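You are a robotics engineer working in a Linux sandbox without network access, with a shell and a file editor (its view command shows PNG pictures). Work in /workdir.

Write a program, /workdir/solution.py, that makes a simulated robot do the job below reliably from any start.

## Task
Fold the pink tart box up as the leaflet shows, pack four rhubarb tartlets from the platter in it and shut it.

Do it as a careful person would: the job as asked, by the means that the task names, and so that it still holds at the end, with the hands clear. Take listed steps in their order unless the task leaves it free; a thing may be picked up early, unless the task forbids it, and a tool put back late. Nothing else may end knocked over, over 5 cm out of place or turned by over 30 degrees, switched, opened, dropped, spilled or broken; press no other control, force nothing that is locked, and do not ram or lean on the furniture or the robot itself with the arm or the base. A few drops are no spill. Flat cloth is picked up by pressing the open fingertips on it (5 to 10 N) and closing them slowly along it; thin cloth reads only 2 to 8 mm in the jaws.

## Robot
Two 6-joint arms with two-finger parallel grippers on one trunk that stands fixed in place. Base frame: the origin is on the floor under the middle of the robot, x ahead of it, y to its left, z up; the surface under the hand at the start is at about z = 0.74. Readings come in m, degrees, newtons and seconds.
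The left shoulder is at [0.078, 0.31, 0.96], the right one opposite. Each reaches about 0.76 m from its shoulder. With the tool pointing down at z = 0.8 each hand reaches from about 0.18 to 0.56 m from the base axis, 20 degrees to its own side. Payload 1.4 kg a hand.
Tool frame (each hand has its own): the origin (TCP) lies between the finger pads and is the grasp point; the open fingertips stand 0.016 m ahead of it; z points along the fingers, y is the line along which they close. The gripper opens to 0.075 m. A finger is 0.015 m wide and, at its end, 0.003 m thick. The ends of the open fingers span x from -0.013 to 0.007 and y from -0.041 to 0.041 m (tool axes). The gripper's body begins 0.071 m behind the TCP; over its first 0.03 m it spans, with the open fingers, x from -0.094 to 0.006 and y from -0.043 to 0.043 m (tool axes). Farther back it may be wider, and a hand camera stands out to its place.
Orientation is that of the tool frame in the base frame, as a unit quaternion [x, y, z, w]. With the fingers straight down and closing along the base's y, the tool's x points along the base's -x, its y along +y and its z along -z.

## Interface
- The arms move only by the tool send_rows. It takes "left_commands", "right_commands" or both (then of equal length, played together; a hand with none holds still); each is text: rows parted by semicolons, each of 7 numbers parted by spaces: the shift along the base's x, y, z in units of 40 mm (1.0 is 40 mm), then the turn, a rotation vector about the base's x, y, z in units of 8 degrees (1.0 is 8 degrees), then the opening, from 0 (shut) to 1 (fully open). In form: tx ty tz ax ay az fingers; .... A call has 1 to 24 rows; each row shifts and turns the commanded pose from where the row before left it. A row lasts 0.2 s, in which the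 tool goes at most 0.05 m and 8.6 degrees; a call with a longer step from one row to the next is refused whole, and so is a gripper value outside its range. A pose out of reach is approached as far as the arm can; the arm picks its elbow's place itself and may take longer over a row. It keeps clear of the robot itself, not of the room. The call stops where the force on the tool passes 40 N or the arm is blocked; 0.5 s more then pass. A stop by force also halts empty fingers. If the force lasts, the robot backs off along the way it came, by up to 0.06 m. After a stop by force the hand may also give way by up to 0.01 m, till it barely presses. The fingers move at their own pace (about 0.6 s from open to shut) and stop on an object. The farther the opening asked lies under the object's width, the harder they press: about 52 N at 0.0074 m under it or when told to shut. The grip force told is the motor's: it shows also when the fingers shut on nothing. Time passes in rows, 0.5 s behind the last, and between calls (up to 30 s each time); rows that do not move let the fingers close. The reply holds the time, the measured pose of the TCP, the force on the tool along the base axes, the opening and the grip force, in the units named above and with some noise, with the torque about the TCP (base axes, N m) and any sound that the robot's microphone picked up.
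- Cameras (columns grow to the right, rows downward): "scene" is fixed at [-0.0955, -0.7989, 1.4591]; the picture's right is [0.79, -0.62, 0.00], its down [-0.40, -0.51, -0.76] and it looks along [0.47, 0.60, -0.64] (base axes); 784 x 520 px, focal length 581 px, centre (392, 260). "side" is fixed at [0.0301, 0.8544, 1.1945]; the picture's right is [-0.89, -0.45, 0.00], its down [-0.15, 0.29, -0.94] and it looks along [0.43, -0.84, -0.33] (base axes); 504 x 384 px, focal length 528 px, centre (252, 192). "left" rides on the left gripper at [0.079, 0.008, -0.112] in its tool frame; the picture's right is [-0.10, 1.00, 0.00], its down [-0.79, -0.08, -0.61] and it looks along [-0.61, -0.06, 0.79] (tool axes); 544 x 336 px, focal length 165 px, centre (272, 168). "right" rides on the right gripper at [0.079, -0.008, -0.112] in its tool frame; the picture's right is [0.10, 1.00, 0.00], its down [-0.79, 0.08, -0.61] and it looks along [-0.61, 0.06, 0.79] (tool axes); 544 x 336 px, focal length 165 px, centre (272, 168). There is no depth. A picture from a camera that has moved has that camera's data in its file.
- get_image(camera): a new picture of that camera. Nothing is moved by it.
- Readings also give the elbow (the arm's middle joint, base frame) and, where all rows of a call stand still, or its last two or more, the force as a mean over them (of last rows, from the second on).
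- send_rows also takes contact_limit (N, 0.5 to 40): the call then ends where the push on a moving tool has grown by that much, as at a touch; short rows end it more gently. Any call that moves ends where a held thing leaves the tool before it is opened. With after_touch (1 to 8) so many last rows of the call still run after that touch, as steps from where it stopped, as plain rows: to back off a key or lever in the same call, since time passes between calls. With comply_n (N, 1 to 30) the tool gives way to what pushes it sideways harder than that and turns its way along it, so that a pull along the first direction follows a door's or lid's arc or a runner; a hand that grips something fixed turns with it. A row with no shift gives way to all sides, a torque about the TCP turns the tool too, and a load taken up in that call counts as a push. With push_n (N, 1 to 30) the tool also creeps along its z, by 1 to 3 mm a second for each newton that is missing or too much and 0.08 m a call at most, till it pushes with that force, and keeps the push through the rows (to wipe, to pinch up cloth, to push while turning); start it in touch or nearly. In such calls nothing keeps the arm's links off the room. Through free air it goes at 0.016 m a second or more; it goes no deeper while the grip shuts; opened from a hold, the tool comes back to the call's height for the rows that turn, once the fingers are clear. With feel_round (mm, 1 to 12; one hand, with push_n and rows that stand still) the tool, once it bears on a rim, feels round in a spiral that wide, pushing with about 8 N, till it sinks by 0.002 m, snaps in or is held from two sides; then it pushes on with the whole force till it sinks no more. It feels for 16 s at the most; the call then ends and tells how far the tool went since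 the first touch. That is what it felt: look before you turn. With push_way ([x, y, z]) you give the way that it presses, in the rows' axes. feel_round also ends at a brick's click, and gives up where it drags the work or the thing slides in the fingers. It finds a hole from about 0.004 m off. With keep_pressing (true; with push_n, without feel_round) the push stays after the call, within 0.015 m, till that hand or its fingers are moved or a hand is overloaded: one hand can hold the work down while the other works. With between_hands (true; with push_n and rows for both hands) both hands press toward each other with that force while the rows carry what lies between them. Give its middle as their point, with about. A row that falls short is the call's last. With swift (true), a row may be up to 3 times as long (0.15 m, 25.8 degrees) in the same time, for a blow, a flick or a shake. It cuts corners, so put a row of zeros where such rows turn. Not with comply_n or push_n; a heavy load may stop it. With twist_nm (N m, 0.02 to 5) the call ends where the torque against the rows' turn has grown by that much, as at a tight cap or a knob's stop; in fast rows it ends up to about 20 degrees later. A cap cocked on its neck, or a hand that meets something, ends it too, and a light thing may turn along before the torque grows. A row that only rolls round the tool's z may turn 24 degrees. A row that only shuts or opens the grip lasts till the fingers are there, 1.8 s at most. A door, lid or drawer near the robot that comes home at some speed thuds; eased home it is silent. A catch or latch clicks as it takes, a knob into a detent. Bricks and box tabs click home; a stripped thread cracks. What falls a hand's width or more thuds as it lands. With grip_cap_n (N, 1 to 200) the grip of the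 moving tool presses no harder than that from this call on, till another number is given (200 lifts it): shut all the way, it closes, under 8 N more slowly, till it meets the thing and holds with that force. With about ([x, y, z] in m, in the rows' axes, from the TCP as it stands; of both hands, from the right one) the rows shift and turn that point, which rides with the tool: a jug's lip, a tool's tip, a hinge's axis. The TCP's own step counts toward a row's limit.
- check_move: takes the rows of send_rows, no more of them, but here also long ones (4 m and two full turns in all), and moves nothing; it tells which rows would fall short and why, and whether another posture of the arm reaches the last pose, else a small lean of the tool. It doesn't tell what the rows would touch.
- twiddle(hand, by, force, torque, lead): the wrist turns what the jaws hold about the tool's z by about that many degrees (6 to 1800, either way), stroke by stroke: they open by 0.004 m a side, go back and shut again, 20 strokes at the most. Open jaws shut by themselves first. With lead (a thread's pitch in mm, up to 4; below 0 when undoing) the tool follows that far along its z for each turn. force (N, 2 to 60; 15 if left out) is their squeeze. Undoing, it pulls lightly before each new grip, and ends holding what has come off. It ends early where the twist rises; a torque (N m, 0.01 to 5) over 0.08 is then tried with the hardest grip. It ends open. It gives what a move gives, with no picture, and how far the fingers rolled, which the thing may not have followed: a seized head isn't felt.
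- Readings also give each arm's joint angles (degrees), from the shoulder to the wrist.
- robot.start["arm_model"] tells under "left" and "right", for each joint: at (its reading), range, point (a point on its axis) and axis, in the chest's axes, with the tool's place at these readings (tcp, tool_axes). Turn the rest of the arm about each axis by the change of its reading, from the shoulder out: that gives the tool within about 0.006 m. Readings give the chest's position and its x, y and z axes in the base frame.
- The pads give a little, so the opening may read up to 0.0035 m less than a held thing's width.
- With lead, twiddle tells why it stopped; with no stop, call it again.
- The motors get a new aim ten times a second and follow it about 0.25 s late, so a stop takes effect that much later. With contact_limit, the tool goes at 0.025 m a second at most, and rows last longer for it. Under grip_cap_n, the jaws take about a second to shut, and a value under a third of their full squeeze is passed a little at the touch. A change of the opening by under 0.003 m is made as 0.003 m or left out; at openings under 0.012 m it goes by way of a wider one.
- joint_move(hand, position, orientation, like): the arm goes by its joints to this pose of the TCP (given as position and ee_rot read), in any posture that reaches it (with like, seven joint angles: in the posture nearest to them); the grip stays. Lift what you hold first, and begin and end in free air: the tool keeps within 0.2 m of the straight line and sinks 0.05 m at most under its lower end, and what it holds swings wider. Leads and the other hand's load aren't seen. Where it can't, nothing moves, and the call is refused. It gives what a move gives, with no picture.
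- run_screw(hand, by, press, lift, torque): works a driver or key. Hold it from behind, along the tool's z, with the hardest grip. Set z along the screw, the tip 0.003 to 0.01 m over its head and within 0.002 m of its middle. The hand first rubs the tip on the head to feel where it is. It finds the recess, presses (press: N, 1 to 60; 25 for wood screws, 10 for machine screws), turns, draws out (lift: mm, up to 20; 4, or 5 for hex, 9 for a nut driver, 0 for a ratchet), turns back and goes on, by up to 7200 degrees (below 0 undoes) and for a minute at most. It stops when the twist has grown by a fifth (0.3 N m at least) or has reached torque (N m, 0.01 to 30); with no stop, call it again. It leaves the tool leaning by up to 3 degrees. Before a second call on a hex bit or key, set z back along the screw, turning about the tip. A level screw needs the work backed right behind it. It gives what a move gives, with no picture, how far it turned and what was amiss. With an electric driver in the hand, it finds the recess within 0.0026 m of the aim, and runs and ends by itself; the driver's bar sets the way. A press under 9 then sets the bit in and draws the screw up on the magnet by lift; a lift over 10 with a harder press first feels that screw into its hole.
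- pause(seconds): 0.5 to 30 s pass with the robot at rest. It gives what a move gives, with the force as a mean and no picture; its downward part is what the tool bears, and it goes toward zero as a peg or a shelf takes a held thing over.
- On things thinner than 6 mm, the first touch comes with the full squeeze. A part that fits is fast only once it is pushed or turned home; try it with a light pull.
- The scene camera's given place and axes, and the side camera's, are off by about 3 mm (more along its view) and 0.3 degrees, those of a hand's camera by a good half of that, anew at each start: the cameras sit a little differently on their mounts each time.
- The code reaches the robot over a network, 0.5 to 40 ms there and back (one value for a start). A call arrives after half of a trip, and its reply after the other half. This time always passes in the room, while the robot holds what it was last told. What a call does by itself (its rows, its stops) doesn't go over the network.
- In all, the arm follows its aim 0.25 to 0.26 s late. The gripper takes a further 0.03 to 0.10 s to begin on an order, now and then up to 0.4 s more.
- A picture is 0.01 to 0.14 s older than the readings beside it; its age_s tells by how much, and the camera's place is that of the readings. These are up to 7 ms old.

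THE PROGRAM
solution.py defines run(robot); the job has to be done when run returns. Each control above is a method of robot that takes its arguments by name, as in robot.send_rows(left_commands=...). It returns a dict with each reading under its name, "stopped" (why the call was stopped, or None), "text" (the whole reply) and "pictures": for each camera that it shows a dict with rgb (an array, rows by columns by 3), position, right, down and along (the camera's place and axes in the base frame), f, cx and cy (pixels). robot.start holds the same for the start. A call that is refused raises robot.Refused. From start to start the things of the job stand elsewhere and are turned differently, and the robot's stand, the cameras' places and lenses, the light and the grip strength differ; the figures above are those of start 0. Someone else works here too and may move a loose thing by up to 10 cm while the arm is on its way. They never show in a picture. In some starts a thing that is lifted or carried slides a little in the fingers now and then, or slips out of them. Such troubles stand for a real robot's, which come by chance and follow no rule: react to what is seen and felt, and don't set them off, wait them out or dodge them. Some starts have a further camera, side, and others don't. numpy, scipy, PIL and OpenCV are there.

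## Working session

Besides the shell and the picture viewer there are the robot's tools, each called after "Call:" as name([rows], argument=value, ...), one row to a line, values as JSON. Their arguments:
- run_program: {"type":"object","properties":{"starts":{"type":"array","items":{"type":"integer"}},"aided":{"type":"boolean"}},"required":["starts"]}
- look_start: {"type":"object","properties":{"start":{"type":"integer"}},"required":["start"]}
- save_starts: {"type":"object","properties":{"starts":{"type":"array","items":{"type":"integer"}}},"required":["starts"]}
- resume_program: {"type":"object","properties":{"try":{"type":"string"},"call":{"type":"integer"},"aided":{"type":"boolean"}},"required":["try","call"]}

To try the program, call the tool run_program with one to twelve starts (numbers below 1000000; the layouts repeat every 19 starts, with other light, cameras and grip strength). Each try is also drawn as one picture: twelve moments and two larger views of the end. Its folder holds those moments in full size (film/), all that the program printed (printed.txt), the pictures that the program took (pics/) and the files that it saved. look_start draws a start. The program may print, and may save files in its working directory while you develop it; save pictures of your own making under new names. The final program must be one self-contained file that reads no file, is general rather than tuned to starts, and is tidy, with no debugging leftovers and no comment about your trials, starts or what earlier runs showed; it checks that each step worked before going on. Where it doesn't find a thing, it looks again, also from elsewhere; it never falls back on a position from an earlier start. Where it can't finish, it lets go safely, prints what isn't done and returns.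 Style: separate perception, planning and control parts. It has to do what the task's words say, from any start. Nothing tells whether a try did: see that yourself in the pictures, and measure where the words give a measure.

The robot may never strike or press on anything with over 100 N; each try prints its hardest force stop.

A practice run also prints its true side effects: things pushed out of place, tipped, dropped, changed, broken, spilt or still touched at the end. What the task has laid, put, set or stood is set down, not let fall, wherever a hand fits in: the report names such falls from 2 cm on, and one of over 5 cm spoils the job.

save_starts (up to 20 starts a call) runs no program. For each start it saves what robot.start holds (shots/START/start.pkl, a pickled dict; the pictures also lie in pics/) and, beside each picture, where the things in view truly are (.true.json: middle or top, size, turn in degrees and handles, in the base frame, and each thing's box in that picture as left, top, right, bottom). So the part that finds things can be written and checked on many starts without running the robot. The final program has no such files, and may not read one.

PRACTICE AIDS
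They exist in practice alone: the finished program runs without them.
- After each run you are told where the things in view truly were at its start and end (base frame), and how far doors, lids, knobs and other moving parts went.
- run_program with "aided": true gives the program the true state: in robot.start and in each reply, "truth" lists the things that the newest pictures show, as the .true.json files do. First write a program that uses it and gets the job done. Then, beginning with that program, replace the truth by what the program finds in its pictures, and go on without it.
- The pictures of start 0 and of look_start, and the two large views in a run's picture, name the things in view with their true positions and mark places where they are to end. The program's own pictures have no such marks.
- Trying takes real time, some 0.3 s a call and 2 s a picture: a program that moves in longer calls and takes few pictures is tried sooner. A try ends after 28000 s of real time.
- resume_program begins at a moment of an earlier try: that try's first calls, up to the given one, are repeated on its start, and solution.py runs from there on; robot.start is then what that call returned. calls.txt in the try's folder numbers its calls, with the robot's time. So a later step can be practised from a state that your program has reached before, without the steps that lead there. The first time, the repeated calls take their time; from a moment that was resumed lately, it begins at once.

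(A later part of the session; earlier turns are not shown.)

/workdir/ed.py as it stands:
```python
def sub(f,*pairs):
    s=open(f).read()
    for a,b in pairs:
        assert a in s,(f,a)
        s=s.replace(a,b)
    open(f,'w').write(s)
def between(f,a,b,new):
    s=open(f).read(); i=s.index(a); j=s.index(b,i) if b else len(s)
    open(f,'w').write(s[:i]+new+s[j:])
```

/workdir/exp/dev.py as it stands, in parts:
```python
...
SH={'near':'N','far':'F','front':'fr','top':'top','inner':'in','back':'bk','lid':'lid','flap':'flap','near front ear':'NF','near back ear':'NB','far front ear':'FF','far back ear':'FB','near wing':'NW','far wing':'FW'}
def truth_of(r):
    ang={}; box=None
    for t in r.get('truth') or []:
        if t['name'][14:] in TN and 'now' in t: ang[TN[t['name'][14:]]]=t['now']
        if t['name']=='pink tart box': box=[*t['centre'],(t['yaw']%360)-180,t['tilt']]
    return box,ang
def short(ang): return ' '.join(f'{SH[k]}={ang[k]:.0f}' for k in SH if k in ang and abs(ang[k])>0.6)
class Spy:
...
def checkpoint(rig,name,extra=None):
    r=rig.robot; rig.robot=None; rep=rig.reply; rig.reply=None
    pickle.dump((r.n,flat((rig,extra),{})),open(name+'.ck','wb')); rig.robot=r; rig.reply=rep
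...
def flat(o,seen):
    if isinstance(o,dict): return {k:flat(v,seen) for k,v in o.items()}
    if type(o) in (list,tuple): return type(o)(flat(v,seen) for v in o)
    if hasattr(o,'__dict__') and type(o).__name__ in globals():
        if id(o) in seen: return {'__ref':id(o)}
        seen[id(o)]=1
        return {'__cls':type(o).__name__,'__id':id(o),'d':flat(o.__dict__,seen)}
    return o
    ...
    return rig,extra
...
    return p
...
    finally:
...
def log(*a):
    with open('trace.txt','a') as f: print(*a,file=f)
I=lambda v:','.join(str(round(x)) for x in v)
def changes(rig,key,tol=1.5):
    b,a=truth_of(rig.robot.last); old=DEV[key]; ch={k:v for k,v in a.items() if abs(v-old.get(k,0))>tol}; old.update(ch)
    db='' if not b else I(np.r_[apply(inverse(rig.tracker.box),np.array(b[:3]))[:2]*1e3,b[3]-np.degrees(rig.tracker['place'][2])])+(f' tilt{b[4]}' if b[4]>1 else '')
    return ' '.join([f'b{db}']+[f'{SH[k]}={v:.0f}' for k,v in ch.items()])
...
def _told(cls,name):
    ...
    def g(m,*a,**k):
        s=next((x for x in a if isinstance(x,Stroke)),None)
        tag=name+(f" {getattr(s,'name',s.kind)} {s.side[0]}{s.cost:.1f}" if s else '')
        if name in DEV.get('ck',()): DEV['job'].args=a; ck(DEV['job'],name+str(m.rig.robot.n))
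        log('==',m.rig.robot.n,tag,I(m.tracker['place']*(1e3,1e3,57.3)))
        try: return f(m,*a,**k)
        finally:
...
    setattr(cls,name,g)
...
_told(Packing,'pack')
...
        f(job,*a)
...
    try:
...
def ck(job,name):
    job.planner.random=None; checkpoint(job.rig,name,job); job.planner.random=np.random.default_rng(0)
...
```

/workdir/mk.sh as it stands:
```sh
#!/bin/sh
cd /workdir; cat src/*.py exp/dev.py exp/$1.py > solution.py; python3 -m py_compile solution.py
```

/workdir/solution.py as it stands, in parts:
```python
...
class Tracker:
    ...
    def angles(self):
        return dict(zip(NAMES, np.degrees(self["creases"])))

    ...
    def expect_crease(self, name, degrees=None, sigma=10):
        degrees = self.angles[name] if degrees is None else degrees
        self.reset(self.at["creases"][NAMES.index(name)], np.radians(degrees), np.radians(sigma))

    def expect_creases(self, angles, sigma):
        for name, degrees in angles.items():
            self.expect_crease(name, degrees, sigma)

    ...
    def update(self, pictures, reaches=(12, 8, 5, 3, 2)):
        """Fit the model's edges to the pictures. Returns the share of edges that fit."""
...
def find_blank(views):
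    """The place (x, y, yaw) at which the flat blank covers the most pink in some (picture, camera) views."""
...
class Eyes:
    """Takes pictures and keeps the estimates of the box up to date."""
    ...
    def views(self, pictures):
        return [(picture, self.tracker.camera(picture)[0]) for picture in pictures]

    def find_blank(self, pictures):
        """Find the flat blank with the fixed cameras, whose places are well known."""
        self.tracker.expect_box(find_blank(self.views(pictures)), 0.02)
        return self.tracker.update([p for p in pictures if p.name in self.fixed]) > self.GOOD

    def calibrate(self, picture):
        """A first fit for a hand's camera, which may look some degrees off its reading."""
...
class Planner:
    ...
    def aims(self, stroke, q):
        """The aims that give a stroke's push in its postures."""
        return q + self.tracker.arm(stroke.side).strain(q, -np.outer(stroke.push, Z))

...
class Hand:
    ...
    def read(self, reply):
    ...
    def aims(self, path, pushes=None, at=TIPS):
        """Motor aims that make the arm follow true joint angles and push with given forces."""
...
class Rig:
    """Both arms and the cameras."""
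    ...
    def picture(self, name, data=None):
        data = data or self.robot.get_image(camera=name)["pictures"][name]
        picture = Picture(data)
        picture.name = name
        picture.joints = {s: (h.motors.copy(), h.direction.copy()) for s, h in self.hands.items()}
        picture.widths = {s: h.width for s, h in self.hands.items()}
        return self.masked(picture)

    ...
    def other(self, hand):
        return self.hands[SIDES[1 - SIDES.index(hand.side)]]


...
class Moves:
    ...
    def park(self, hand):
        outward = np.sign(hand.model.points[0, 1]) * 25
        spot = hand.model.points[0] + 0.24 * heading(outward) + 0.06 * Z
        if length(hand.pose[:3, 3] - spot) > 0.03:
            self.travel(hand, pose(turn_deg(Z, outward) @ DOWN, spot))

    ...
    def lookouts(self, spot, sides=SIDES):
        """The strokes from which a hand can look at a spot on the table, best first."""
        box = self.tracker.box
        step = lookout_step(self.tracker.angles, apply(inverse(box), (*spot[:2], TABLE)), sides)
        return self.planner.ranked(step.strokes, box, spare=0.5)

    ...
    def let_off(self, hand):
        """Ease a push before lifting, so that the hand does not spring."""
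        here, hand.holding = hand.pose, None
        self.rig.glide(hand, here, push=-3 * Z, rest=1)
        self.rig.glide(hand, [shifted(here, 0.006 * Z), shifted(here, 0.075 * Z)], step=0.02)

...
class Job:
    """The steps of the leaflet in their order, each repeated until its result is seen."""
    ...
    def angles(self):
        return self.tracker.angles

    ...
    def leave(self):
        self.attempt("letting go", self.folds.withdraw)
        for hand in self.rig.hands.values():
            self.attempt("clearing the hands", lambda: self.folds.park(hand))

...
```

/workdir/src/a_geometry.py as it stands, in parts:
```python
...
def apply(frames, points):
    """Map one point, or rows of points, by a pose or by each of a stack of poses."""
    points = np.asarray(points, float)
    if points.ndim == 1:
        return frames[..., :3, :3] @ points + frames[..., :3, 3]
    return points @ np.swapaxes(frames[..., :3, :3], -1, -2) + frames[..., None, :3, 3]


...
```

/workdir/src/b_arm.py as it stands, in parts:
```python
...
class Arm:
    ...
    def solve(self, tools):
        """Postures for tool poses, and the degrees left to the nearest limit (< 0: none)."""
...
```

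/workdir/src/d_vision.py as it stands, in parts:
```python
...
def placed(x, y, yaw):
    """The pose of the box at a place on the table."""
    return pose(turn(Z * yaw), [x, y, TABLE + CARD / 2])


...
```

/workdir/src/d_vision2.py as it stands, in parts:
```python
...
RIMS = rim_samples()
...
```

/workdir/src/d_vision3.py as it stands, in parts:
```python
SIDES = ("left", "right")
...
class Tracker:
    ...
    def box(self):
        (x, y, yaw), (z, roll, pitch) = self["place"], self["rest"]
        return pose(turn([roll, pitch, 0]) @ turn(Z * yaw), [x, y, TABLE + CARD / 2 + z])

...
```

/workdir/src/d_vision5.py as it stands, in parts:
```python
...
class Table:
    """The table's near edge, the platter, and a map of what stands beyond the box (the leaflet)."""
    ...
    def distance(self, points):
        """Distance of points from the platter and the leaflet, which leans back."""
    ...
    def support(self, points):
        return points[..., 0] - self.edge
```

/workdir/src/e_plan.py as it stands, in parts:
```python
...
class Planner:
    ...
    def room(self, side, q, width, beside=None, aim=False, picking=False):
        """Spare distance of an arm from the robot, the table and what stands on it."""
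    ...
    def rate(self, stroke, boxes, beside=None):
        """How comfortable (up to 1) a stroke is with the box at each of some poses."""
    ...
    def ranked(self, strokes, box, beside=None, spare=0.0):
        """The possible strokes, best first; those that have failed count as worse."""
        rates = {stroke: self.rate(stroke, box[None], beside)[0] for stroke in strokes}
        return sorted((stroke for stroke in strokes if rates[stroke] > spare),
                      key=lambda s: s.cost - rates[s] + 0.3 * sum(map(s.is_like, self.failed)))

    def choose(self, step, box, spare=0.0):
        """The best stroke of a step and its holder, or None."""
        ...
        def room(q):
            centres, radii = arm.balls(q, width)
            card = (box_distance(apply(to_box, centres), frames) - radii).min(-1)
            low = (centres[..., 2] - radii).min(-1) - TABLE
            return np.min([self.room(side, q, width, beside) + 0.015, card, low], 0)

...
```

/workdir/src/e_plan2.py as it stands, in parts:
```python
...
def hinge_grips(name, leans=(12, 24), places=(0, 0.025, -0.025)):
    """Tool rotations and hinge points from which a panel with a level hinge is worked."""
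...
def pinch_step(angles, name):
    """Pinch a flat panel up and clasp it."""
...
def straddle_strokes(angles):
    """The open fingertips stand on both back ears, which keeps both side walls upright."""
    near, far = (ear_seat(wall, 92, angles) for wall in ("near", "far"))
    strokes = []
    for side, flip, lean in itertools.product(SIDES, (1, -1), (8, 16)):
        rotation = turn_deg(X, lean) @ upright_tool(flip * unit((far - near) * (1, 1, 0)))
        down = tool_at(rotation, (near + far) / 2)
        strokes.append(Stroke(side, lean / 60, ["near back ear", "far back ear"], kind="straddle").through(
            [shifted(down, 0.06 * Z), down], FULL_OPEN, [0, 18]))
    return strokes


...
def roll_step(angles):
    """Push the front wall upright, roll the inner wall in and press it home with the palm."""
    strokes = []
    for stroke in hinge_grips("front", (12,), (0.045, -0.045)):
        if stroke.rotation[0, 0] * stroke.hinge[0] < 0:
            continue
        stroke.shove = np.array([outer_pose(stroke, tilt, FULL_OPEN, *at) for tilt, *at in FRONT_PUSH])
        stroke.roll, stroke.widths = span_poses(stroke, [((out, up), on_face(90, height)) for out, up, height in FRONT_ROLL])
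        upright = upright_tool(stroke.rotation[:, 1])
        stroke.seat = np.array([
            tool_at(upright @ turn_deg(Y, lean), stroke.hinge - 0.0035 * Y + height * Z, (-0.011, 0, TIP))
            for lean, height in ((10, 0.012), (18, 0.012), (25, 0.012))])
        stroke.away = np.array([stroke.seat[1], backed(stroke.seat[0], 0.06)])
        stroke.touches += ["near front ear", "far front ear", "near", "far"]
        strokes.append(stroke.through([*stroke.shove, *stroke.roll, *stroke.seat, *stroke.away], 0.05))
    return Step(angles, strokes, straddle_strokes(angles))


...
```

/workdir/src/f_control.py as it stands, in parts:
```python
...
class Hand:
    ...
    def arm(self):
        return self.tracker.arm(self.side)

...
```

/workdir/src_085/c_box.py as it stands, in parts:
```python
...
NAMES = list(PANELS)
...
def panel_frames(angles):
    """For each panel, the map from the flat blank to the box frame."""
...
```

```bash
cd /workdir && python3 - <<'E'
exec(open('ed.py').read())
between('exp/dev.py','def snap(rig,name):','DEV={','''_picture=Rig.picture
def snap(rig,name,data=None):
    p=_picture(rig,name,data)
    if data is None:
        r=rig.robot.last; p.file=f'p{rig.robot.n:04d}_{name}.pk'; p.truth=truth_of(r); DEV['pics'].append(p); del DEV['pics'][:-4]
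        pickle.dump((name,r['pictures'][name],p.joints,p.widths,p.truth,flat(rig.tracker,{})),open(p.file,'wb'))
    return p
Rig.picture=snap
_look=Eyes.look; _fit=Eyes.fit
def _fit2(eyes,ps):
    q=_fit(eyes,ps); DEV['fits'].append(q); return q
Eyes.fit=_fit2
def errors(tr,ps):
    b=None; a={}
    for p in ps: b=p.truth[0] or b; a.update(p.truth[1])
    e=np.zeros(3) if not b else np.r_[(np.array(b[:2])-tr['place'][:2])*1e3,b[3]-np.degrees(tr['place'][2])]
    return b,a,e,{k:tr.angles[k]-v for k,v in a.items()}
def _look2(eyes,*names):
    rig=eyes.rig; tr=rig.tracker; DEV['pics']=[]; DEV['fits']=[]
    try: _look(eyes,*names)
    finally:
        b,a,e,d=errors(tr,DEV['pics'])
        log(rig.robot.n,'LOOK',''.join(n[:2] for n in names),I(np.array(DEV['fits'])*100),'e'+I(e),' '.join(f'{SH[k]}{a[k]:.0f}{v:+.0f}' for k,v in d.items() if abs(v)>3.5), '' if b else short(tr.angles))
        if DEV.get('fix'):
            for k,v in d.items():
                if abs(v)>DEV['fix']: tr.expect_crease(k,a[k],1); log('   FIXED',k)
Eyes.look=_look2
def begin_job(robot):
    DEV['job']=Job(Spy(robot)); return DEV['job']
''')
sub('exp/dev.py',("DEV={'seen':{},'shown':{}}","DEV={'seen':{},'shown':{},'pics':[],'fits':[]}"),
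("            if name!='hold': print(m.rig.robot.n,tag,changes(m.rig,'shown',2.5))","            if name!='hold': log('=>',m.rig.robot.n,tag,changes(m.rig,'shown',2.5))"),
("    print('CK',name,r.n,round(r.t))","    log('=> CK',name,r.n,round(r.t))"),
("def ck(job,name):","""def _staged(name):
    f=getattr(Job,name)
    def g(job,*a):
        f(job,*a)
        if not a: ck(job,name)
    setattr(Job,name,g)
STAGES=['survey','fold_sides','fold_ears','fold_front','fold_lid','fold_back','pack','shut']
for _n in STAGES: _staged(_n)
import builtins
def print(*a):
    builtins.print(*a)
    if 'job' in DEV: log('=> PRINT',DEV['job'].rig.robot.n,*a)
def finish(job,first='survey',last='shut'):
    try:
        for n in STAGES[STAGES.index(first):STAGES.index(last)+1]: getattr(job,n)()
        print('DONE',last)
    except Unfinished as e: print('UNFINISHED',e)
    if last=='shut': job.leave()
def ck(job,name):"""))
E
cat > exp/e40.py <<'E'
def run(robot):
    DEV['fix']=8
    finish(begin_job(robot))
E
cat > fake.py <<'E'
# dry run of solution.py on an ideal robot, to catch plain errors
import sys,pickle,numpy as np,os,time,json,glob,shutil
os.environ['OMP_NUM_THREADS']='1'
S=sys.argv[1] if len(sys.argv)>1 else 16
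shutil.rmtree(f'/tmp/fk/{S}',ignore_errors=True); os.makedirs(f'/tmp/fk/{S}'); os.chdir(f'/tmp/fk/{S}')
G={}; exec(compile(open('/workdir/solution.py').read(),'/workdir/solution.py','exec'),G)
st=pickle.load(open(f'/workdir/shots/{S}/start.pkl','rb'))
T={tuple(t['centre'][:2]) for f in glob.glob(f'/workdir/shots/{S}/pics/*.true.json') for t in json.load(open(f))['things'] if t['name']=='rhubarb tartlet'}
T=np.array([[*t,.748] for t in T])
def send(self,hand,aims,opening=None,**o):
    hand.aim=aims[-1]; hand.motors=aims[-1]-np.where(hand.lead>0,*hand.friction)*hand.lead; hand.direction=hand.lead.copy()
    hand.cap=o.get('grip_cap_n',getattr(hand,'cap',200))
    if opening is not None: hand.opening=float(np.ravel(opening)[-1]); hand.width=max(hand.opening,.048 if hand.cap==4 else .003)
    self.robot.n+=1; self.robot.t+=.2*len(aims)+.5
    return True
_a=G['Hand'].aims; G['Hand'].aims=lambda s,p,*f:_a(s,p)
G['Rig'].send=send; G['Rig'].wait=lambda s,t:setattr(s.robot,'t',s.robot.t+t)
E=G['Eyes']; E.look=lambda s,*a,**k:s.tracker.expect_creases({n:None for n in G['NAMES']},1); E.tartlets_near=lambda s,n,t:np.array([t]); G['Folds'].seat=lambda s,h,k:(s.let_off(s.rig.other(h)),2)[1]
def survey(job):
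    rig,eyes,tr=job.rig,job.eyes,job.tracker
    ps=[rig.picture(n,st['pictures'][n]) for n in ('left','right','scene')]
    eyes.find_blank(ps); [eyes.calibrate(p) for p in ps[:2]]
    for h in rig.hands.values(): h.goal=h.q
    job.table.platter=T[:,:2]; job.table.survey(eyes.views(list(map(rig.masked,ps))),tr['place'])
    for h in rig.hands.values():
        job.folds.park(h); n=len(job.folds.lookouts(tr['place'],[h.side]))
        if n<4: G['print']('lookouts',h.side,n)
def stock(job):
    n=len(job.folds.lookouts(job.tracker['place'])),len(job.folds.lookouts(T.mean(0)))
    if min(n)<4: G['print']('lookouts',n)
    job.loose=sorted(T,key=lambda t:-t[0])[len(job.packed):]
G['Job'].survey=survey; G['Job'].take_stock=stock; G['ck']=lambda *a:0
class Rb:
    start=st
    class Refused(Exception): pass
    def get_image(s,camera): return {'pictures':st['pictures']}
    def pause(s,seconds): return st
t=time.time(); G['run'](Rb()); L=open('trace.txt').read()
print('S',S,'cpu',round(time.time()-t),'sim',round(G['DEV']['job'].rig.robot.t),'moves',L.count('move_box')//2)
E
./mk.sh e40 && export OMP_NUM_THREADS=1 OPENBLAS_NUM_THREADS=1 && time (seq 0 18 | timeout 560 xargs -P2 -I{} sh -c 'python3 fake.py {} 2>&1 | uniq -c | tail -6 | tr -s " \n" " " | cut -c1-330; echo')
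```

```text
 1 log(rig.robot.n,fr.f_code.co_name[:9],h.side[0],I(apply(T,(-.0035,0,TIP))*1e3),'d'+I((apply(T,TIPS)-apply(B@h.target,TIPS))*1e3),f"w{h.width*1e3:.1f} F{I(h.force)} g{rig.reply[h.side+'_grasp_force']:.0f}",changes(rig,'seen'),'FAIL' if r is False and name!='insist' else '') 1 ~~~^^^^^^^^^^^^^^^^^^^^^^^^^^^^^^^^^^^^^^^^^^^^^^^^

 1 log(rig.robot.n,fr.f_code.co_name[:9],h.side[0],I(apply(T,(-.0035,0,TIP))*1e3),'d'+I((apply(T,TIPS)-apply(B@h.target,TIPS))*1e3),f"w{h.width*1e3:.1f} F{I(h.force)} g{rig.reply[h.side+'_grasp_force']:.0f}",changes(rig,'seen'),'FAIL' if r is False and name!='insist' else '') 1 ~~~^^^^^^^^^^^^^^^^^^^^^^^^^^^^^^^^^^^^^^^^^^^^^^^^

 1 log(rig.robot.n,fr.f_code.co_name[:9],h.side[0],I(apply(T,(-.0035,0,TIP))*1e3),'d'+I((apply(T,TIPS)-apply(B@h.target,TIPS))*1e3),f"w{h.width*1e3:.1f} F{I(h.force)} g{rig.reply[h.side+'_grasp_force']:.0f}",changes(rig,'seen'),'FAIL' if r is False and name!='insist' else '') 1 ~~~^^^^^^^^^^^^^^^^^^^^^^^^^^^^^^^^^^^^^^^^^^^^^^^^

 1 log(rig.robot.n,fr.f_code.co_name[:9],h.side[0],I(apply(T,(-.0035,0,TIP))*1e3),'d'+I((apply(T,TIPS)-apply(B@h.target,TIPS))*1e3),f"w{h.width*1e3:.1f} F{I(h.force)} g{rig.reply[h.side+'_grasp_force']:.0f}",changes(rig,'seen'),'FAIL' if r is False and name!='insist' else '') 1 ~~~^^^^^^^^^^^^^^^^^^^^^^^^^^^^^^^^^^^^^^^^^^^^^^^^

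 1 log(rig.robot.n,fr.f_code.co_name[:9],h.side[0],I(apply(T,(-.0035,0,TIP))*1e3),'d'+I((apply(T,TIPS)-apply(B@h.target,TIPS))*1e3),f"w{h.width*1e3:.1f} F{I(h.force)} g{rig.reply[h.side+'_grasp_force']:.0f}",changes(rig,'seen'),'FAIL' if r is False and name!='insist' else '') 1 ~~~^^^^^^^^^^^^^^^^^^^^^^^^^^^^^^^^^^^^^^^^^^^^^^^^

 1 log(rig.robot.n,fr.f_code.co_name[:9],h.side[0],I(apply(T,(-.0035,0,TIP))*1e3),'d'+I((apply(T,TIPS)-apply(B@h.target,TIPS))*1e3),f"w{h.width*1e3:.1f} F{I(h.force)} g{rig.reply[h.side+'_grasp_force']:.0f}",changes(rig,'seen'),'FAIL' if r is False and name!='insist' else '') 1 ~~~^^^^^^^^^^^^^^^^^^^^^^^^^^^^^^^^^^^^^^^^^^^^^^^^

 1 log(rig.robot.n,fr.f_code.co_name[:9],h.side[0],I(apply(T,(-.0035,0,TIP))*1e3),'d'+I((apply(T,TIPS)-apply(B@h.target,TIPS))*1e3),f"w{h.width*1e3:.1f} F{I(h.force)} g{rig.reply[h.side+'_grasp_force']:.0f}",changes(rig,'seen'),'FAIL' if r is False and name!='insist' else '') 1 ~~~^^^^^^^^^^^^^^^^^^^^^^^^^^^^^^^^^^^^^^^^^^^^^^^^

 1 log(rig.robot.n,fr.f_code.co_name[:9],h.side[0],I(apply(T,(-.0035,0,TIP))*1e3),'d'+I((apply(T,TIPS)-apply(B@h.target,TIPS))*1e3),f"w{h.width*1e3:.1f} F{I(h.force)} g{rig.reply[h.side+'_grasp_force']:.0f}",changes(rig,'seen'),'FAIL' if r is False and name!='insist' else '') 1 ~~~^^^^^^^^^^^^^^^^^^^^^^^^^^^^^^^^^^^^^^^^^^^^^^^^

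 1 log(rig.robot.n,fr.f_code.co_name[:9],h.side[0],I(apply(T,(-.0035,0,TIP))*1e3),'d'+I((apply(T,TIPS)-apply(B@h.target,TIPS))*1e3),f"w{h.width*1e3:.1f} F{I(h.force)} g{rig.reply[h.side+'_grasp_force']:.0f}",changes(rig,'seen'),'FAIL' if r is False and name!='insist' else '') 1 ~~~^^^^^^^^^^^^^^^^^^^^^^^^^^^^^^^^^^^^^^^^^^^^^^^^

 1 log(rig.robot.n,fr.f_code.co_name[:9],h.side[0],I(apply(T,(-.0035,0,TIP))*1e3),'d'+I((apply(T,TIPS)-apply(B@h.target,TIPS))*1e3),f"w{h.width*1e3:.1f} F{I(h.force)} g{rig.reply[h.side+'_grasp_force']:.0f}",changes(rig,'seen'),'FAIL' if r is False and name!='insist' else '') 1 ~~~^^^^^^^^^^^^^^^^^^^^^^^^^^^^^^^^^^^^^^^^^^^^^^^^

 1 log(rig.robot.n,fr.f_code.co_name[:9],h.side[0],I(apply(T,(-.0035,0,TIP))*1e3),'d'+I((apply(T,TIPS)-apply(B@h.target,TIPS))*1e3),f"w{h.width*1e3:.1f} F{I(h.force)} g{rig.reply[h.side+'_grasp_force']:.0f}",changes(rig,'seen'),'FAIL' if r is False and name!='insist' else '') 1 ~~~^^^^^^^^^^^^^^^^^^^^^^^^^^^^^^^^^^^^^^^^^^^^^^^^

 1 log(rig.robot.n,fr.f_code.co_name[:9],h.side[0],I(apply(T,(-.0035,0,TIP))*1e3),'d'+I((apply(T,TIPS)-apply(B@h.target,TIPS))*1e3),f"w{h.width*1e3:.1f} F{I(h.force)} g{rig.reply[h.side+'_grasp_force']:.0f}",changes(rig,'seen'),'FAIL' if r is False and name!='insist' else '') 1 ~~~^^^^^^^^^^^^^^^^^^^^^^^^^^^^^^^^^^^^^^^^^^^^^^^^

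 1 log(rig.robot.n,fr.f_code.co_name[:9],h.side[0],I(apply(T,(-.0035,0,TIP))*1e3),'d'+I((apply(T,TIPS)-apply(B@h.target,TIPS))*1e3),f"w{h.width*1e3:.1f} F{I(h.force)} g{rig.reply[h.side+'_grasp_force']:.0f}",changes(rig,'seen'),'FAIL' if r is False and name!='insist' else '') 1 ~~~^^^^^^^^^^^^^^^^^^^^^^^^^^^^^^^^^^^^^^^^^^^^^^^^

 1 log(rig.robot.n,fr.f_code.co_name[:9],h.side[0],I(apply(T,(-.0035,0,TIP))*1e3),'d'+I((apply(T,TIPS)-apply(B@h.target,TIPS))*1e3),f"w{h.width*1e3:.1f} F{I(h.force)} g{rig.reply[h.side+'_grasp_force']:.0f}",changes(rig,'seen'),'FAIL' if r is False and name!='insist' else '') 1 ~~~^^^^^^^^^^^^^^^^^^^^^^^^^^^^^^^^^^^^^^^^^^^^^^^^

 1 log(rig.robot.n,fr.f_code.co_name[:9],h.side[0],I(apply(T,(-.0035,0,TIP))*1e3),'d'+I((apply(T,TIPS)-apply(B@h.target,TIPS))*1e3),f"w{h.width*1e3:.1f} F{I(h.force)} g{rig.reply[h.side+'_grasp_force']:.0f}",changes(rig,'seen'),'FAIL' if r is False and name!='insist' else '') 1 ~~~^^^^^^^^^^^^^^^^^^^^^^^^^^^^^^^^^^^^^^^^^^^^^^^^

 1 log(rig.robot.n,fr.f_code.co_name[:9],h.side[0],I(apply(T,(-.0035,0,TIP))*1e3),'d'+I((apply(T,TIPS)-apply(B@h.target,TIPS))*1e3),f"w{h.width*1e3:.1f} F{I(h.force)} g{rig.reply[h.side+'_grasp_force']:.0f}",changes(rig,'seen'),'FAIL' if r is False and name!='insist' else '') 1 ~~~^^^^^^^^^^^^^^^^^^^^^^^^^^^^^^^^^^^^^^^^^^^^^^^^

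 1 log(rig.robot.n,fr.f_code.co_name[:9],h.side[0],I(apply(T,(-.0035,0,TIP))*1e3),'d'+I((apply(T,TIPS)-apply(B@h.target,TIPS))*1e3),f"w{h.width*1e3:.1f} F{I(h.force)} g{rig.reply[h.side+'_grasp_force']:.0f}",changes(rig,'seen'),'FAIL' if r is False and name!='insist' else '') 1 ~~~^^^^^^^^^^^^^^^^^^^^^^^^^^^^^^^^^^^^^^^^^^^^^^^^

 1 log(rig.robot.n,fr.f_code.co_name[:9],h.side[0],I(apply(T,(-.0035,0,TIP))*1e3),'d'+I((apply(T,TIPS)-apply(B@h.target,TIPS))*1e3),f"w{h.width*1e3:.1f} F{I(h.force)} g{rig.reply[h.side+'_grasp_force']:.0f}",changes(rig,'seen'),'FAIL' if r is False and name!='insist' else '') 1 ~~~^^^^^^^^^^^^^^^^^^^^^^^^^^^^^^^^^^^^^^^^^^^^^^^^

 1 log(rig.robot.n,fr.f_code.co_name[:9],h.side[0],I(apply(T,(-.0035,0,TIP))*1e3),'d'+I((apply(T,TIPS)-apply(B@h.target,TIPS))*1e3),f"w{h.width*1e3:.1f} F{I(h.force)} g{rig.reply[h.side+'_grasp_force']:.0f}",changes(rig,'seen'),'FAIL' if r is False and name!='insist' else '') 1 ~~~^^^^^^^^^^^^^^^^^^^^^^^^^^^^^^^^^^^^^^^^^^^^^^^^

real	0m14.119s
user	0m25.599s
sys	0m0.869s
```

```bash
cd /workdir && python3 fake.py 16 2>&1 | tail -1; grep -n "def changes" -A4 exp/dev.py | cut -c1-160; grep -n "^def log\|^I=" exp/dev.py; grep -n "^def [a-z_]*" -o solution.py | cut -d: -f2 | sort | uniq -d
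```

```text
TypeError: print() got an unexpected keyword argument 'file'
80:def changes(rig,key,tol=1.5):
81-    b,a=truth_of(rig.robot.last); old=DEV[key]; ch={k:v for k,v in a.items() if abs(v-old.get(k,0))>tol}; old.update(ch)
82-    db='' if not b else I(np.r_[apply(inverse(rig.tracker.box),np.array(b[:3]))[:2]*1e3,b[3]-np.degrees(rig.tracker['place'][2])])+(f' tilt{b[4]}' if b[4]>1 
83-    return ' '.join([f'b{db}']+[f'{SH[k]}={v:.0f}' for k,v in ch.items()])
84-import sys
77:def log(*a):
79:I=lambda v:','.join(str(round(x)) for x in v)
def run
```

```bash
cd /workdir && sed -i "s/as f: print(\*a,file=f)/as f: builtins.print(*a,file=f)/" exp/dev.py && cat > fall.sh <<'E'
#!/bin/sh
export OMP_NUM_THREADS=1 OPENBLAS_NUM_THREADS=1
echo ${@:-$(seq 0 18)} | tr ' ' '\n' | timeout 570 xargs -P2 -I{} sh -c 'python3 fake.py {} 2>&1 | uniq -c | tail -4 | tr -s " \n" " " | rev | cut -c1-260 | rev; echo' | grep .
E
chmod +x fall.sh; ./mk.sh e40 && ./fall.sh 16 0
```

```text
sh: line 1: rev: command not found
sh: line 1: rev: command not found
sh: line 1: rev: command not found
sh: line 1: rev: command not found
```

```bash
cd /workdir && sed -i 's/rev | cut -c1-260 | rev/tail -c 260/' fall.sh && time ./fall.sh
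```

```text
 5 locking the front wall: there is no place on the table where the hands can do it 1 UNFINISHED locking the front wall 1 S 0 cpu 14 sim 315 moves 1 
 1 DONE shut 1 S 1 cpu 33 sim 797 moves 9 
 1 DONE shut 1 S 2 cpu 26 sim 699 moves 3 
 1 DONE shut 1 S 3 cpu 21 sim 701 moves 3 
 1 DONE shut 1 S 4 cpu 33 sim 720 moves 6 
 5 locking the front wall: there is no place on the table where the hands can do it 1 UNFINISHED locking the front wall 1 S 5 cpu 22 sim 327 moves 4 
 1 folding the far wing panel: the right hand does not reach 1 backing off: the right hand does not reach 1 UNFINISHED folding the far wing panel 1 S 6 cpu 16 sim 582 moves 4 
 5 folding the near panel: no hand can slide the box 1 UNFINISHED folding the near panel 1 S 7 cpu 13 sim 16 moves 5 
 1 folding the far wing panel: the right hand does not reach 1 backing off: the right hand does not reach 1 DONE shut 1 S 8 cpu 28 sim 846 moves 6 
 1 folding the inner panel: the right hand does not reach 1 backing off: the right hand does not reach 1 DONE shut 1 S 9 cpu 35 sim 750 moves 4 
 1 folding the far wing panel: the right hand does not reach 1 backing off: the right hand does not reach 1 DONE shut 1 S 10 cpu 20 sim 793 moves 3 
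 1 folding the inner panel: the right hand does not reach 1 backing off: the right hand does not reach 1 DONE shut 1 S 11 cpu 18 sim 711 moves 3 
 5 locking the front wall: there is no place on the table where the hands can do it 1 UNFINISHED locking the front wall 1 S 12 cpu 16 sim 351 moves 4 
 1 DONE shut 1 S 14 cpu 25 sim 683 moves 1 
 1 DONE shut 1 S 13 cpu 37 sim 729 moves 6 
 1 DONE shut 1 S 15 cpu 28 sim 727 moves 4 
 1 DONE shut 1 S 16 cpu 30 sim 734 moves 6 
 5 locking the front wall: there is no place on the table where the hands can do it 1 UNFINISHED locking the front wall 1 S 17 cpu 14 sim 339 moves 4 
 1 folding the far wing panel: the right hand does not reach 1 backing off: the right hand does not reach 1 UNFINISHED folding the far wing panel 1 S 18 cpu 21 sim 532 moves 3 
real	3m52.800s
user	6m53.101s
sys	0m34.827s
```

```bash
cd /workdir && for s in 6 9 18; do grep -m1 -B4 PRINT /tmp/fk/$s/trace.txt | cut -c1-90; done; for s in 1 16 0 5 12 17; do echo $s: $(grep '^==' /tmp/fk/$s/trace.txt | grep -v hold | awk '{p=$NF; $1="";$2="";$NF=""; if(p!=q) printf "[%s]",p; q=p; printf "%s;",$0}' | sed 's/raise_panel/R/g;s/crease/C/g;s/fold_ear//g;s/move_box/M/g;s/near/n/g;s/far/f/g;s/ ear//g;s/  */ /g'); done
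```

```text
192 clasp r 83,-240,28 d0,0,0 w3.0 F0,0,0 g0 b 
193 bend r 79,-243,20 d0,0,0 w3.0 F0,0,0 g0 b 
194 bend r 87,-243,20 d0,0,0 w3.0 F0,0,0 g0 b 
=> 194 crease far wing r0.3 b
=> PRINT 194 folding the far wing panel: the right hand does not reach
50 clasp r -15,144,33 d0,0,0 w3.0 F0,0,0 g0 b 
51 bend r -15,129,26 d0,0,0 w3.0 F0,0,0 g0 b 
52 bend r -15,150,30 d0,0,0 w3.0 F0,0,0 g0 b 
=> 52 crease inner r0.1 b
=> PRINT 52 folding the inner panel: the right hand does not reach
186 clasp r 83,-239,28 d0,0,0 w3.0 F0,0,0 g0 b 
187 bend r 79,-243,20 d0,0,0 w3.0 F0,0,0 g0 b 
188 bend r 87,-243,20 d0,0,0 w3.0 F0,0,0 g0 b 
=> 188 crease far wing r0.3 b
=> PRINT 188 folding the far wing panel: the right hand does not reach
1: [321,-183,1] R f r0.0 ;[318,-183,1] C f r0.0 ;[318,-182,1] M ;[380,-180,0] R n r0.0 ;[385,-180,0] C n r0.3 ; R inner r0.3 ;[385,-182,0] C inner r0.1 ; n back r0.0 ; f back r0.0 ; M ;[400,-300,16] f front r0.0 ; M ;[380,-210,-32] n front l0.0 ; lift_front inner l0.3 ; M ;[320,-150,0] roll_in front l0.4 ; M ;[340,-150,8] R n wing r0.0 ;[350,-149,8] C n wing r0.0 ; flatten n wing r0.0 ; R f wing r0.0 ;[342,-150,8] C f wing r0.0 ; flatten f wing r0.0 ; R flap r0.1 ;[341,-142,8] C flap r0.0 ; lift_back flap r0.0 ; M ;[380,-180,16] raise_back grip r0.1 ; pack pick r-0.1 ; pack pick r-0.4 ; pack pick r-0.1 ; pack pick r-0.4 ; shut_lid grip r0.1 ; tuck front l0.0 ;
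16: [361,-44,11] R n l0.0 ;[364,-43,11] C n l0.1 ;[364,-42,11] R f r0.1 ;[360,-43,11] C f r0.1 ;[361,-43,11] M ;[360,-90,8] R inner r0.1 ;[360,-92,8] C inner l0.1 ; n back r0.0 ; f back r0.0 ; f front l0.3 ; M ;[420,-90,8] n front r0.2 ; lift_front inner l0.0 ; roll_in front l0.1 ; R n wing r0.1 ;[429,-88,8] C n wing r0.0 ;[430,-88,8] flatten n wing r0.3 ; R f wing r0.3 ;[421,-90,8] M ;[400,-90,0] C f wing r0.0 ; flatten f wing r0.0 ; R flap r0.1 ;[400,-81,0] C flap r0.0 ;[401,-81,0] lift_back flap r0.1 ; M ;[420,-90,8] raise_back grip r0.1 ; pack pick l-0.1 ; pack pick l-0.1 ; pack pick l-0.4 ; pack pick l-0.4 ; shut_lid grip r0.1 ; tuck front l0.0 ;
0: [409,-266,-5] R n r0.0 ;[412,-266,-5] C n r0.3 ; R f r0.0 ;[407,-266,-5] C f r0.0 ; R inner r0.1 ;[406,-269,-5] C inner r0.0 ; n back r0.0 ; f back r0.0 ; f front r0.3 ; M ;[380,-210,-32] n front l0.0 ; lift_front inner l0.3 ;
5: [289,-232,-31] R f r0.0 ;[285,-230,-31] C f r0.0 ; M ;[360,-240,-24] R n r0.0 ;[363,-242,-24] C n r0.0 ; R inner r0.1 ;[362,-245,-24] C inner r0.0 ; M ;[380,-270,8] n back r0.0 ; f back r0.0 ; f front r0.0 ; M ;[380,-210,-40] n front l0.0 ; lift_front inner l0.3 ;
12: [483,-300,-7] R n r0.1 ;[486,-300,-7] M ;[380,-300,-16] C n r0.0 ; R f r0.0 ;[376,-299,-16] C f r0.0 ;[375,-299,-16] R inner r0.3 ;[375,-302,-16] C inner r0.1 ;[374,-302,-16] n back r0.0 ; f back r0.0 ; f front r0.0 ; M ;[400,-270,-40] n front l0.2 ; M ;[320,-270,8] lift_front inner l0.0 ;
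17: [358,-274,-12] R n r0.1 ;[363,-275,-12] C n r0.1 ; R f r0.0 ;[360,-274,-12] C f r0.0 ; M ;[360,-300,0] R inner r0.1 ;[360,-303,0] C inner r0.0 ;[361,-302,0] n back r0.0 ; f back r0.0 ; f front r0.0 ; M ;[380,-270,-40] n front l0.2 ; M ;[320,-300,-16] lift_front inner l0.3 ;
```

```bash
cd /workdir && cat >> lib.py <<'E'
class _Rb:
    class Refused(Exception): pass
def job_for(S):
    _Rb.start=st=pickle.load(open(f'/workdir/shots/{S}/start.pkl','rb')); job=Job(_Rb); rig,eyes,tr=job.rig,job.eyes,job.tracker
    T={tuple(t['centre'][:2]) for f in glob.glob(f'/workdir/shots/{S}/pics/*.true.json') for t in json.load(open(f))['things'] if t['name']=='rhubarb tartlet'}
    ps=[rig.picture(n,st['pictures'][n]) for n in ('left','right','scene')]
    eyes.find_blank(ps); [eyes.calibrate(p) for p in ps[:2]]
    job.table.platter=np.array(list(T)); job.table.survey(eyes.views(list(map(rig.masked,ps))),tr['place']); return job
def fmap(fn,yaws,xs=np.arange(.26,.49,.02),ys=np.arange(-.03,-.37,-.03)):
    print('      '+' '.join(f'{w:<{len(xs)}}' for w in yaws))
    for y in ys: print(f'{y:.2f} '+' '.join(''.join(fn(x,y,np.radians(w)) for x in xs) for w in yaws))
ZERO={n:0. for n in NAMES}
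A_EARS={**ZERO,'near':79,'far':79,'top':5,'inner':62,**{n:92 for n in NAMES if 'ear' in n}}
E
cat > t34.py <<'E'
exec(open('lib.py').read())
job=job_for(17); pl=job.planner; A={**A_EARS,'front':48}; job.tracker.expect_creases(A,1); step=roll_step(A); real=pl.table; pl.table=Table()
fr=panel_frames(A); rim=np.vstack([apply(fr[n],RIMS[n][0][::6]) for n in NAMES])
def f(x,y,w):
    b=placed(x,y,w); s=pl.ranked(step.strokes,b,spare=.3)
    c='.' if not s else s[0].side[0]
    if s and (k:=pl.choose(step,b,.3)): c=k[0].side[0].upper()
    return c
fmap(f,(-48,-32,-16,0,16,32,48))
def g(x,y,w):
    b=placed(x,y,w); return '#' if real.distance(apply(b,rim)).min()<.015 else '_' if real.support(apply(b,pl.BORNE)).min()<-.04 else '.'
fmap(g,(-48,-32,-16,0,16,32,48))
for s in step.strokes:
  if s.side=='left':
    for w in (-16,8):
        q,m=pl.tracker.arm('left').solve(placed(.34,-.25,np.radians(w))@s.tools); print(w,s.hinge[0],round(s.rotation[0,2],1),I(m))
E
python3 t34.py
```

```text
      -48          -32          -16          0            16           32           48          
-0.03 ll.......... lllLL....... ..LLLL...... ...LLLLLL... ......LLLLL. .......llLll ........llll
-0.06 ll.......... lll......... ..LLLL...... ...LLLLL.... ......LLLL.. ......lllLll ........llll
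-0.09 ............ ll.......... ..LL........ ...LLLL..... ......LLLL.. .....llllLll ........llll
-0.12 ............ l........... ..L......... ...LLL...... ......LLL... .....llllLll ........llll
-0.15 ............ ............ ............ ...LL....... ....l.LL.... .....lllllll ........ll..
-0.18 ............ ............ ............ ............ ...llll..... .....lllll.. ..........rr
-0.21 ............ ............ ............ ............ ..llllll.... .....ll..rr. ..........rr
-0.24 ............ ............ ............ ............ ..lll...rr.. .........rrr ..........rr
-0.27 ............ ............ ............ ............ ........rrr. ........rrrr ..........rr
-0.30 ............ ............ ............ ............ .......rrrr. ........rrrr ..........rr
-0.33 ............ ............ ............ .....r...... .......rrrrr ........rrrr ..........rr
-0.36 ............ ............ ............ .....rrrrr.. .....rrrrrrr ........rrrr ..........rr
      -48          -32          -16          0            16           32           48          
-0.03 ############ ############ ############ ############ ############ ############ ############
-0.06 ############ ############ ############ ############ ############ ############ ############
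-0.09 ############ ############ ############ ############ ############ ############ ############
-0.12 ############ ############ ############ ############ ############ ############ ############
-0.15 ############ ############ ############ ############ ############ ############ .###########
-0.18 ############ __########## _..######### ..########## ############ .########### ..##########
-0.21 ____.####.## ___...###### _........### ...........# ....######## ....######## ..##########
-0.24 ____......## ___........# _........... ...........# .......##### ....######## ..##########
-0.27 ____......## ___........# _........... ...........# .......##### ....######## ..##########
-0.30 ____......## ___........# _........... ...........# ........#### ....######## ..##########
-0.33 ____......## ___........# _........... ............ ........#### .....####### ..##########
-0.36 ____......## ___........# _........... ............ ..........## ......###### ..##########
-16 -0.045 0.0 39,42,44,41,52,39,5,-25,-22,-37,-52,-65,-52,-46
8 -0.045 0.0 45,48,46,46,49,50,32,-14,-6,-18,-27,-34,-27,-25
-16 -0.045 -0.2 34,35,36,33,30,6,-30,-44,-42,-37,-52,-65,-52,-46
8 -0.045 -0.2 47,50,51,50,54,52,17,-25,-21,-18,-27,-34,-27,-25
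-16 -0.045 0.2 47,51,54,50,61,57,35,14,18,-37,-52,-65,-52,-46
8 -0.045 0.2 38,44,43,42,45,47,41,12,17,-18,-27,-34,-27,-25
-16 0.045 0.0 -37,-29,-24,-24,-28,-29,-27,-28,-26,-25,-24,-24,-24,-24
8 0.045 0.0 0,3,5,5,2,0,0,-16,-13,3,5,6,5,4
-16 0.045 -0.2 -53,-44,-38,-39,-39,-36,-35,-50,-48,-25,-24,-24,-24,-24
8 0.045 -0.2 -9,-4,-1,-1,-4,-5,-4,-28,-25,3,5,6,5,4
-16 0.045 0.2 -24,-18,-15,-14,-20,-23,-24,-24,-24,-25,-24,-24,-24,-24
8 0.045 0.2 5,7,9,9,6,4,4,4,4,3,5,6,5,4
```

```bash
cd /workdir && python3 - <<'E'
exec(open('ed.py').read())
sub('src/e_plan2.py',("itertools.product(SIDES, (1, -1), (8, 16))","itertools.product(SIDES, (1, -1), (8, 16, 24))"),
('hinge_grips("front", (12,), (0.045, -0.045))','hinge_grips("front", (12, 20), (0.045, -0.045, 0.03, -0.03))'))
between('t34.py','fmap(f,',None,'''fmap(f,(-16,-8,0,8,16,24,32,40))
def f(x,y,w):
    s=pl.ranked(step.holders,placed(x,y,w),spare=.3); k={int(h.tools[1][1,0]>0) for h in s if h.side=='right'}
    return '.pcB'[(0 in k)+2*(1 in k)]
fmap(f,(-16,-8,0,8,16,24,32,40))
''')
E
python3 t34.py
```

```text
      -16          -8           0            8            16           24           32           40          
-0.03 .LLLLL...... ..LLLLL..... ..LLLLLLL... ...LLLLLLL.. ....LLLLLLL. ......LLLLLl .......LLLll ......LLllll
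-0.06 .LLLLL...... ..LLLLL..... ..LLLLLL.... ...LLLLLL... ....LLLLLL.. ......LLLLL. ......LLLLLl ......LLllll
-0.09 .LLL........ ..LLLL...... ..LLLLL..... ...LLLLL.... ....LLLLLL.. ......LLLLL. .....LLLLLll ......LLllll
-0.12 .LL......... ..LLL....... ..LLLL...... ...LLLL..... ....LLLLL... ....LLLLLL.. ....LLLLLLll ......LLLlll
-0.15 ............ ..L......... ..LLL....... ...LLL...... ....LLLL.... ...LLLLLLLLl ....LLLLLLll ......LLlll.
-0.18 ............ ............ ..L......... ...LL....... ...LLLL..... ...LLLLLLL.. ....LLLLLL.. ......LLl.r.
-0.21 ............ ............ ............ ..LL........ ..LLLLLLrr.. ...LLLLLrr.. ....LLL..rr. ..........rr
-0.24 ............ ............ ............ ..LL........ ..LLLL..rr.. ...LL...rrr. .........rrr .........rrr
-0.27 ............ ............ ............ ......rrrr.. .......rrrr. .......rrrrr ........rrrr .......rrrrr
-0.30 ............ ............ .....rrrr... ......rrrrr. .......rrrr. .......rrrrr .......rrrrr .......rrrrr
-0.33 ............ ............ ....rrrrrr.. ......rrrrr. ......rrrrrr ......rrrrrr ......rrrrrr .......rrrrr
-0.36 ............ ....rrrrrr.. ....rrrrrr.. .....rrrrrr. .....rrrrrrr .....rrrrrrr ......rrrrrr .......rrrrr
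      -16          -8           0            8            16           24           32           40          
-0.03 .ppppppppppp pppppppBBBBB BBBBBBBBBBBB BBBBBBBBBBBB BBBBBBBBBBBB BBBBBBBBBBBp BBBBBBBBBBp. BBBBBBBBBp..
-0.06 .ppppppppppp .pBBBBBBBBBB BBBBBBBBBBBB BBBBBBBBBBBB BBBBBBBBBBBB BBBBBBBBBBBB BBBBBBBBBBB. BBBBBBBBBpp.
-0.09 .ppppBBBBBBB .pBBBBBBBBBB BBBBBBBBBBBB BBBBBBBBBBBB BBBBBBBBBBBB BBBBBBBBBBBB BBBBBBBBBBBp BBBBBBBBBBp.
-0.12 .ppBBBBBBBBB .BBBBBBBBBBB BBBBBBBBBBBB BBBBBBBBBBBB BBBBBBBBBBBB BBBBBBBBBBBB BBBBBBBBBBBp BBBBBBBccc..
-0.15 .ppBBBBBBBBB .BBBBBBBBBBB BBBBBBBBBBBB BBBBBBBBBBBB BBBBBBBBBBBB BBBBBBBBBBBB BBBBBBBBBBBp BBBccccccc..
-0.18 .pBBBBBBBBBB .BBBBBBBBBBB BBBBBBBBBBBB BBBBBBBBBBBB BBBBBBBBBBBB BBBBBBBBBBBB BBBBBcccccc. cccccccccc..
-0.21 .pBBBBBBBBBB .BBBBBBBBBBB BBBBBBBBBBBB BBBBBBBBBBBB BBBBBBBBBBBB BBBBBBBBBBBB ccccccccccc. cccccccccc..
-0.24 .pBBBBBBBBBB .BBBBBBBBBBB BBBBBBBBBBBB BBBBBBBBBBBB BBBBBBBBBBBB cccccccccccc ccccccccccc. cccccccccc..
-0.27 .pBBBBBBBBBB cBBBBBBBBBBB BBBBBBBBBBBB BBBBBBBBBBBB ccccccBBBBBB ccccccccccc. cccccccccc.. ccccccccc...
-0.30 .BBBBBBBBBBB cBBBBBBBBBBB BBBBBBBBBBBB cccBBBBBBBBB cccccccccccc ccccccccccc. cccccccccc.. ccccccccc...
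-0.33 .BBBBBBBBBBB cBBBBBBBBBBB ccBBBBBBBBBB cccccccccBBB ccccccccccc. cccccccccc.. ccccccccc... ccccccccc...
-0.36 cBBBBBBBBBBB ccBBBBBBBBBB ccccccBBBBBB cccccccccccc ccccccccccc. cccccccccc.. ccccccccc... cccccccc....
```

```bash
cd /workdir && cat > t35.py <<'E'
exec(open('lib.py').read())
job=job_for(7); pl=job.planner; tr=job.tracker; print(tr['place'])
for n in ('near','far'):
  step=pinch_step(ZERO,n); R=[]
  for s in step.strokes:
    q,m=tr.arm(s.side).solve(tr.box@s.tools)
    R.append((m.min(),n,s.side,I(m),I(1e3*pl.room(s.side,q,s.width)),I(np.degrees(q[m.argmin()]))))
  for r in sorted(R)[-3:]: print(r)
pl.table=Table()
st={n:pinch_step(ZERO,n) for n in ('near','far')}
def vmap(steps,yaws,xs=np.arange(.26,.56,.02),ys=np.arange(-.03,-.37,-.06)):
    P=[(x,y,np.radians(w)) for y in ys for w in yaws for x in xs]; B=np.array([placed(*p) for p in P])
    ok=[np.max([pl.rate(s,B) for s in k.strokes],0)>.1 for k in steps]; D=dict(zip(P,ok[0]+2*ok[1]))
    fmap(lambda *p:'.nfB'[D[p]],yaws,xs,ys)
vmap(list(st.values()),(-40,-20,0,20,30))
E
python3 t35.py
```

```text
[ 0.4907 -0.1216  0.3462]
(np.float64(-5.492562203836844), 'near', 'right', '32,32,-5,31', '122,52,36,81', '17,72,53,92,80,87')
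(np.float64(-3.6431946302537273), 'near', 'right', '39,39,-4,36', '102,32,20,62', '12,72,56,90,71,84')
(np.float64(-3.221441505759582), 'near', 'left', '42,47,-3,35', '87,65,15,67', '42,84,22,66,48,-17')
(np.float64(-32.84673462114357), 'far', 'left', '-33,-30,-21,-32', '29,15,19,17', '31,82,14,67,72,144')
(np.float64(-30.29685802490264), 'far', 'left', '-28,-28,-20,-30', '31,17,19,29', '33,81,24,55,76,145')
(np.float64(-28.716462018421467), 'far', 'left', '-26,-26,-19,-29', '33,32,19,53', '31,70,47,44,75,143')
      -40              -20              0                20               30              
-0.03 fffBBBBBBBBBBBnn ffffBBBBBBBnnnn. fffffBBBBBnnnn.. fffffBBBBBBnnn.. ffffBBBBBBBBnnnn
-0.09 ffBBBBBBBBBBBBnn ffffBBBBBBBBnnnn fffffBBBBBnnnn.. ffffBBBBBnnnn... fffBBBBBBBBnnn..
-0.15 ffBBBBBBBBBBBBnn fffBBBBBBBBBBBnn fffffBBBBBBnnn.. ffffBBBBBnn..... fffBBBBBBnnnn...
-0.21 ffBBBBBBBBBBBBnn fffBBBBBBBBBBnnn fffffBBBBBBnn... ffffBBBBBBnnn... fffBBBBBBBBnnnn.
-0.27 ffBBBBBBBBBBBBnn ffffBBBBBBBBnnnn fffffBBBBBnnn... ffffBBBBBBBnnnn. fffBBBBBBBBBBnnn
-0.33 ffBBBBBBBBBBBBnn ffffBBBBBBBnnnn. fffffBBBBBnnn... ffffBBBBBBBBnnnn fffBBBBBBBBBBBnn
```

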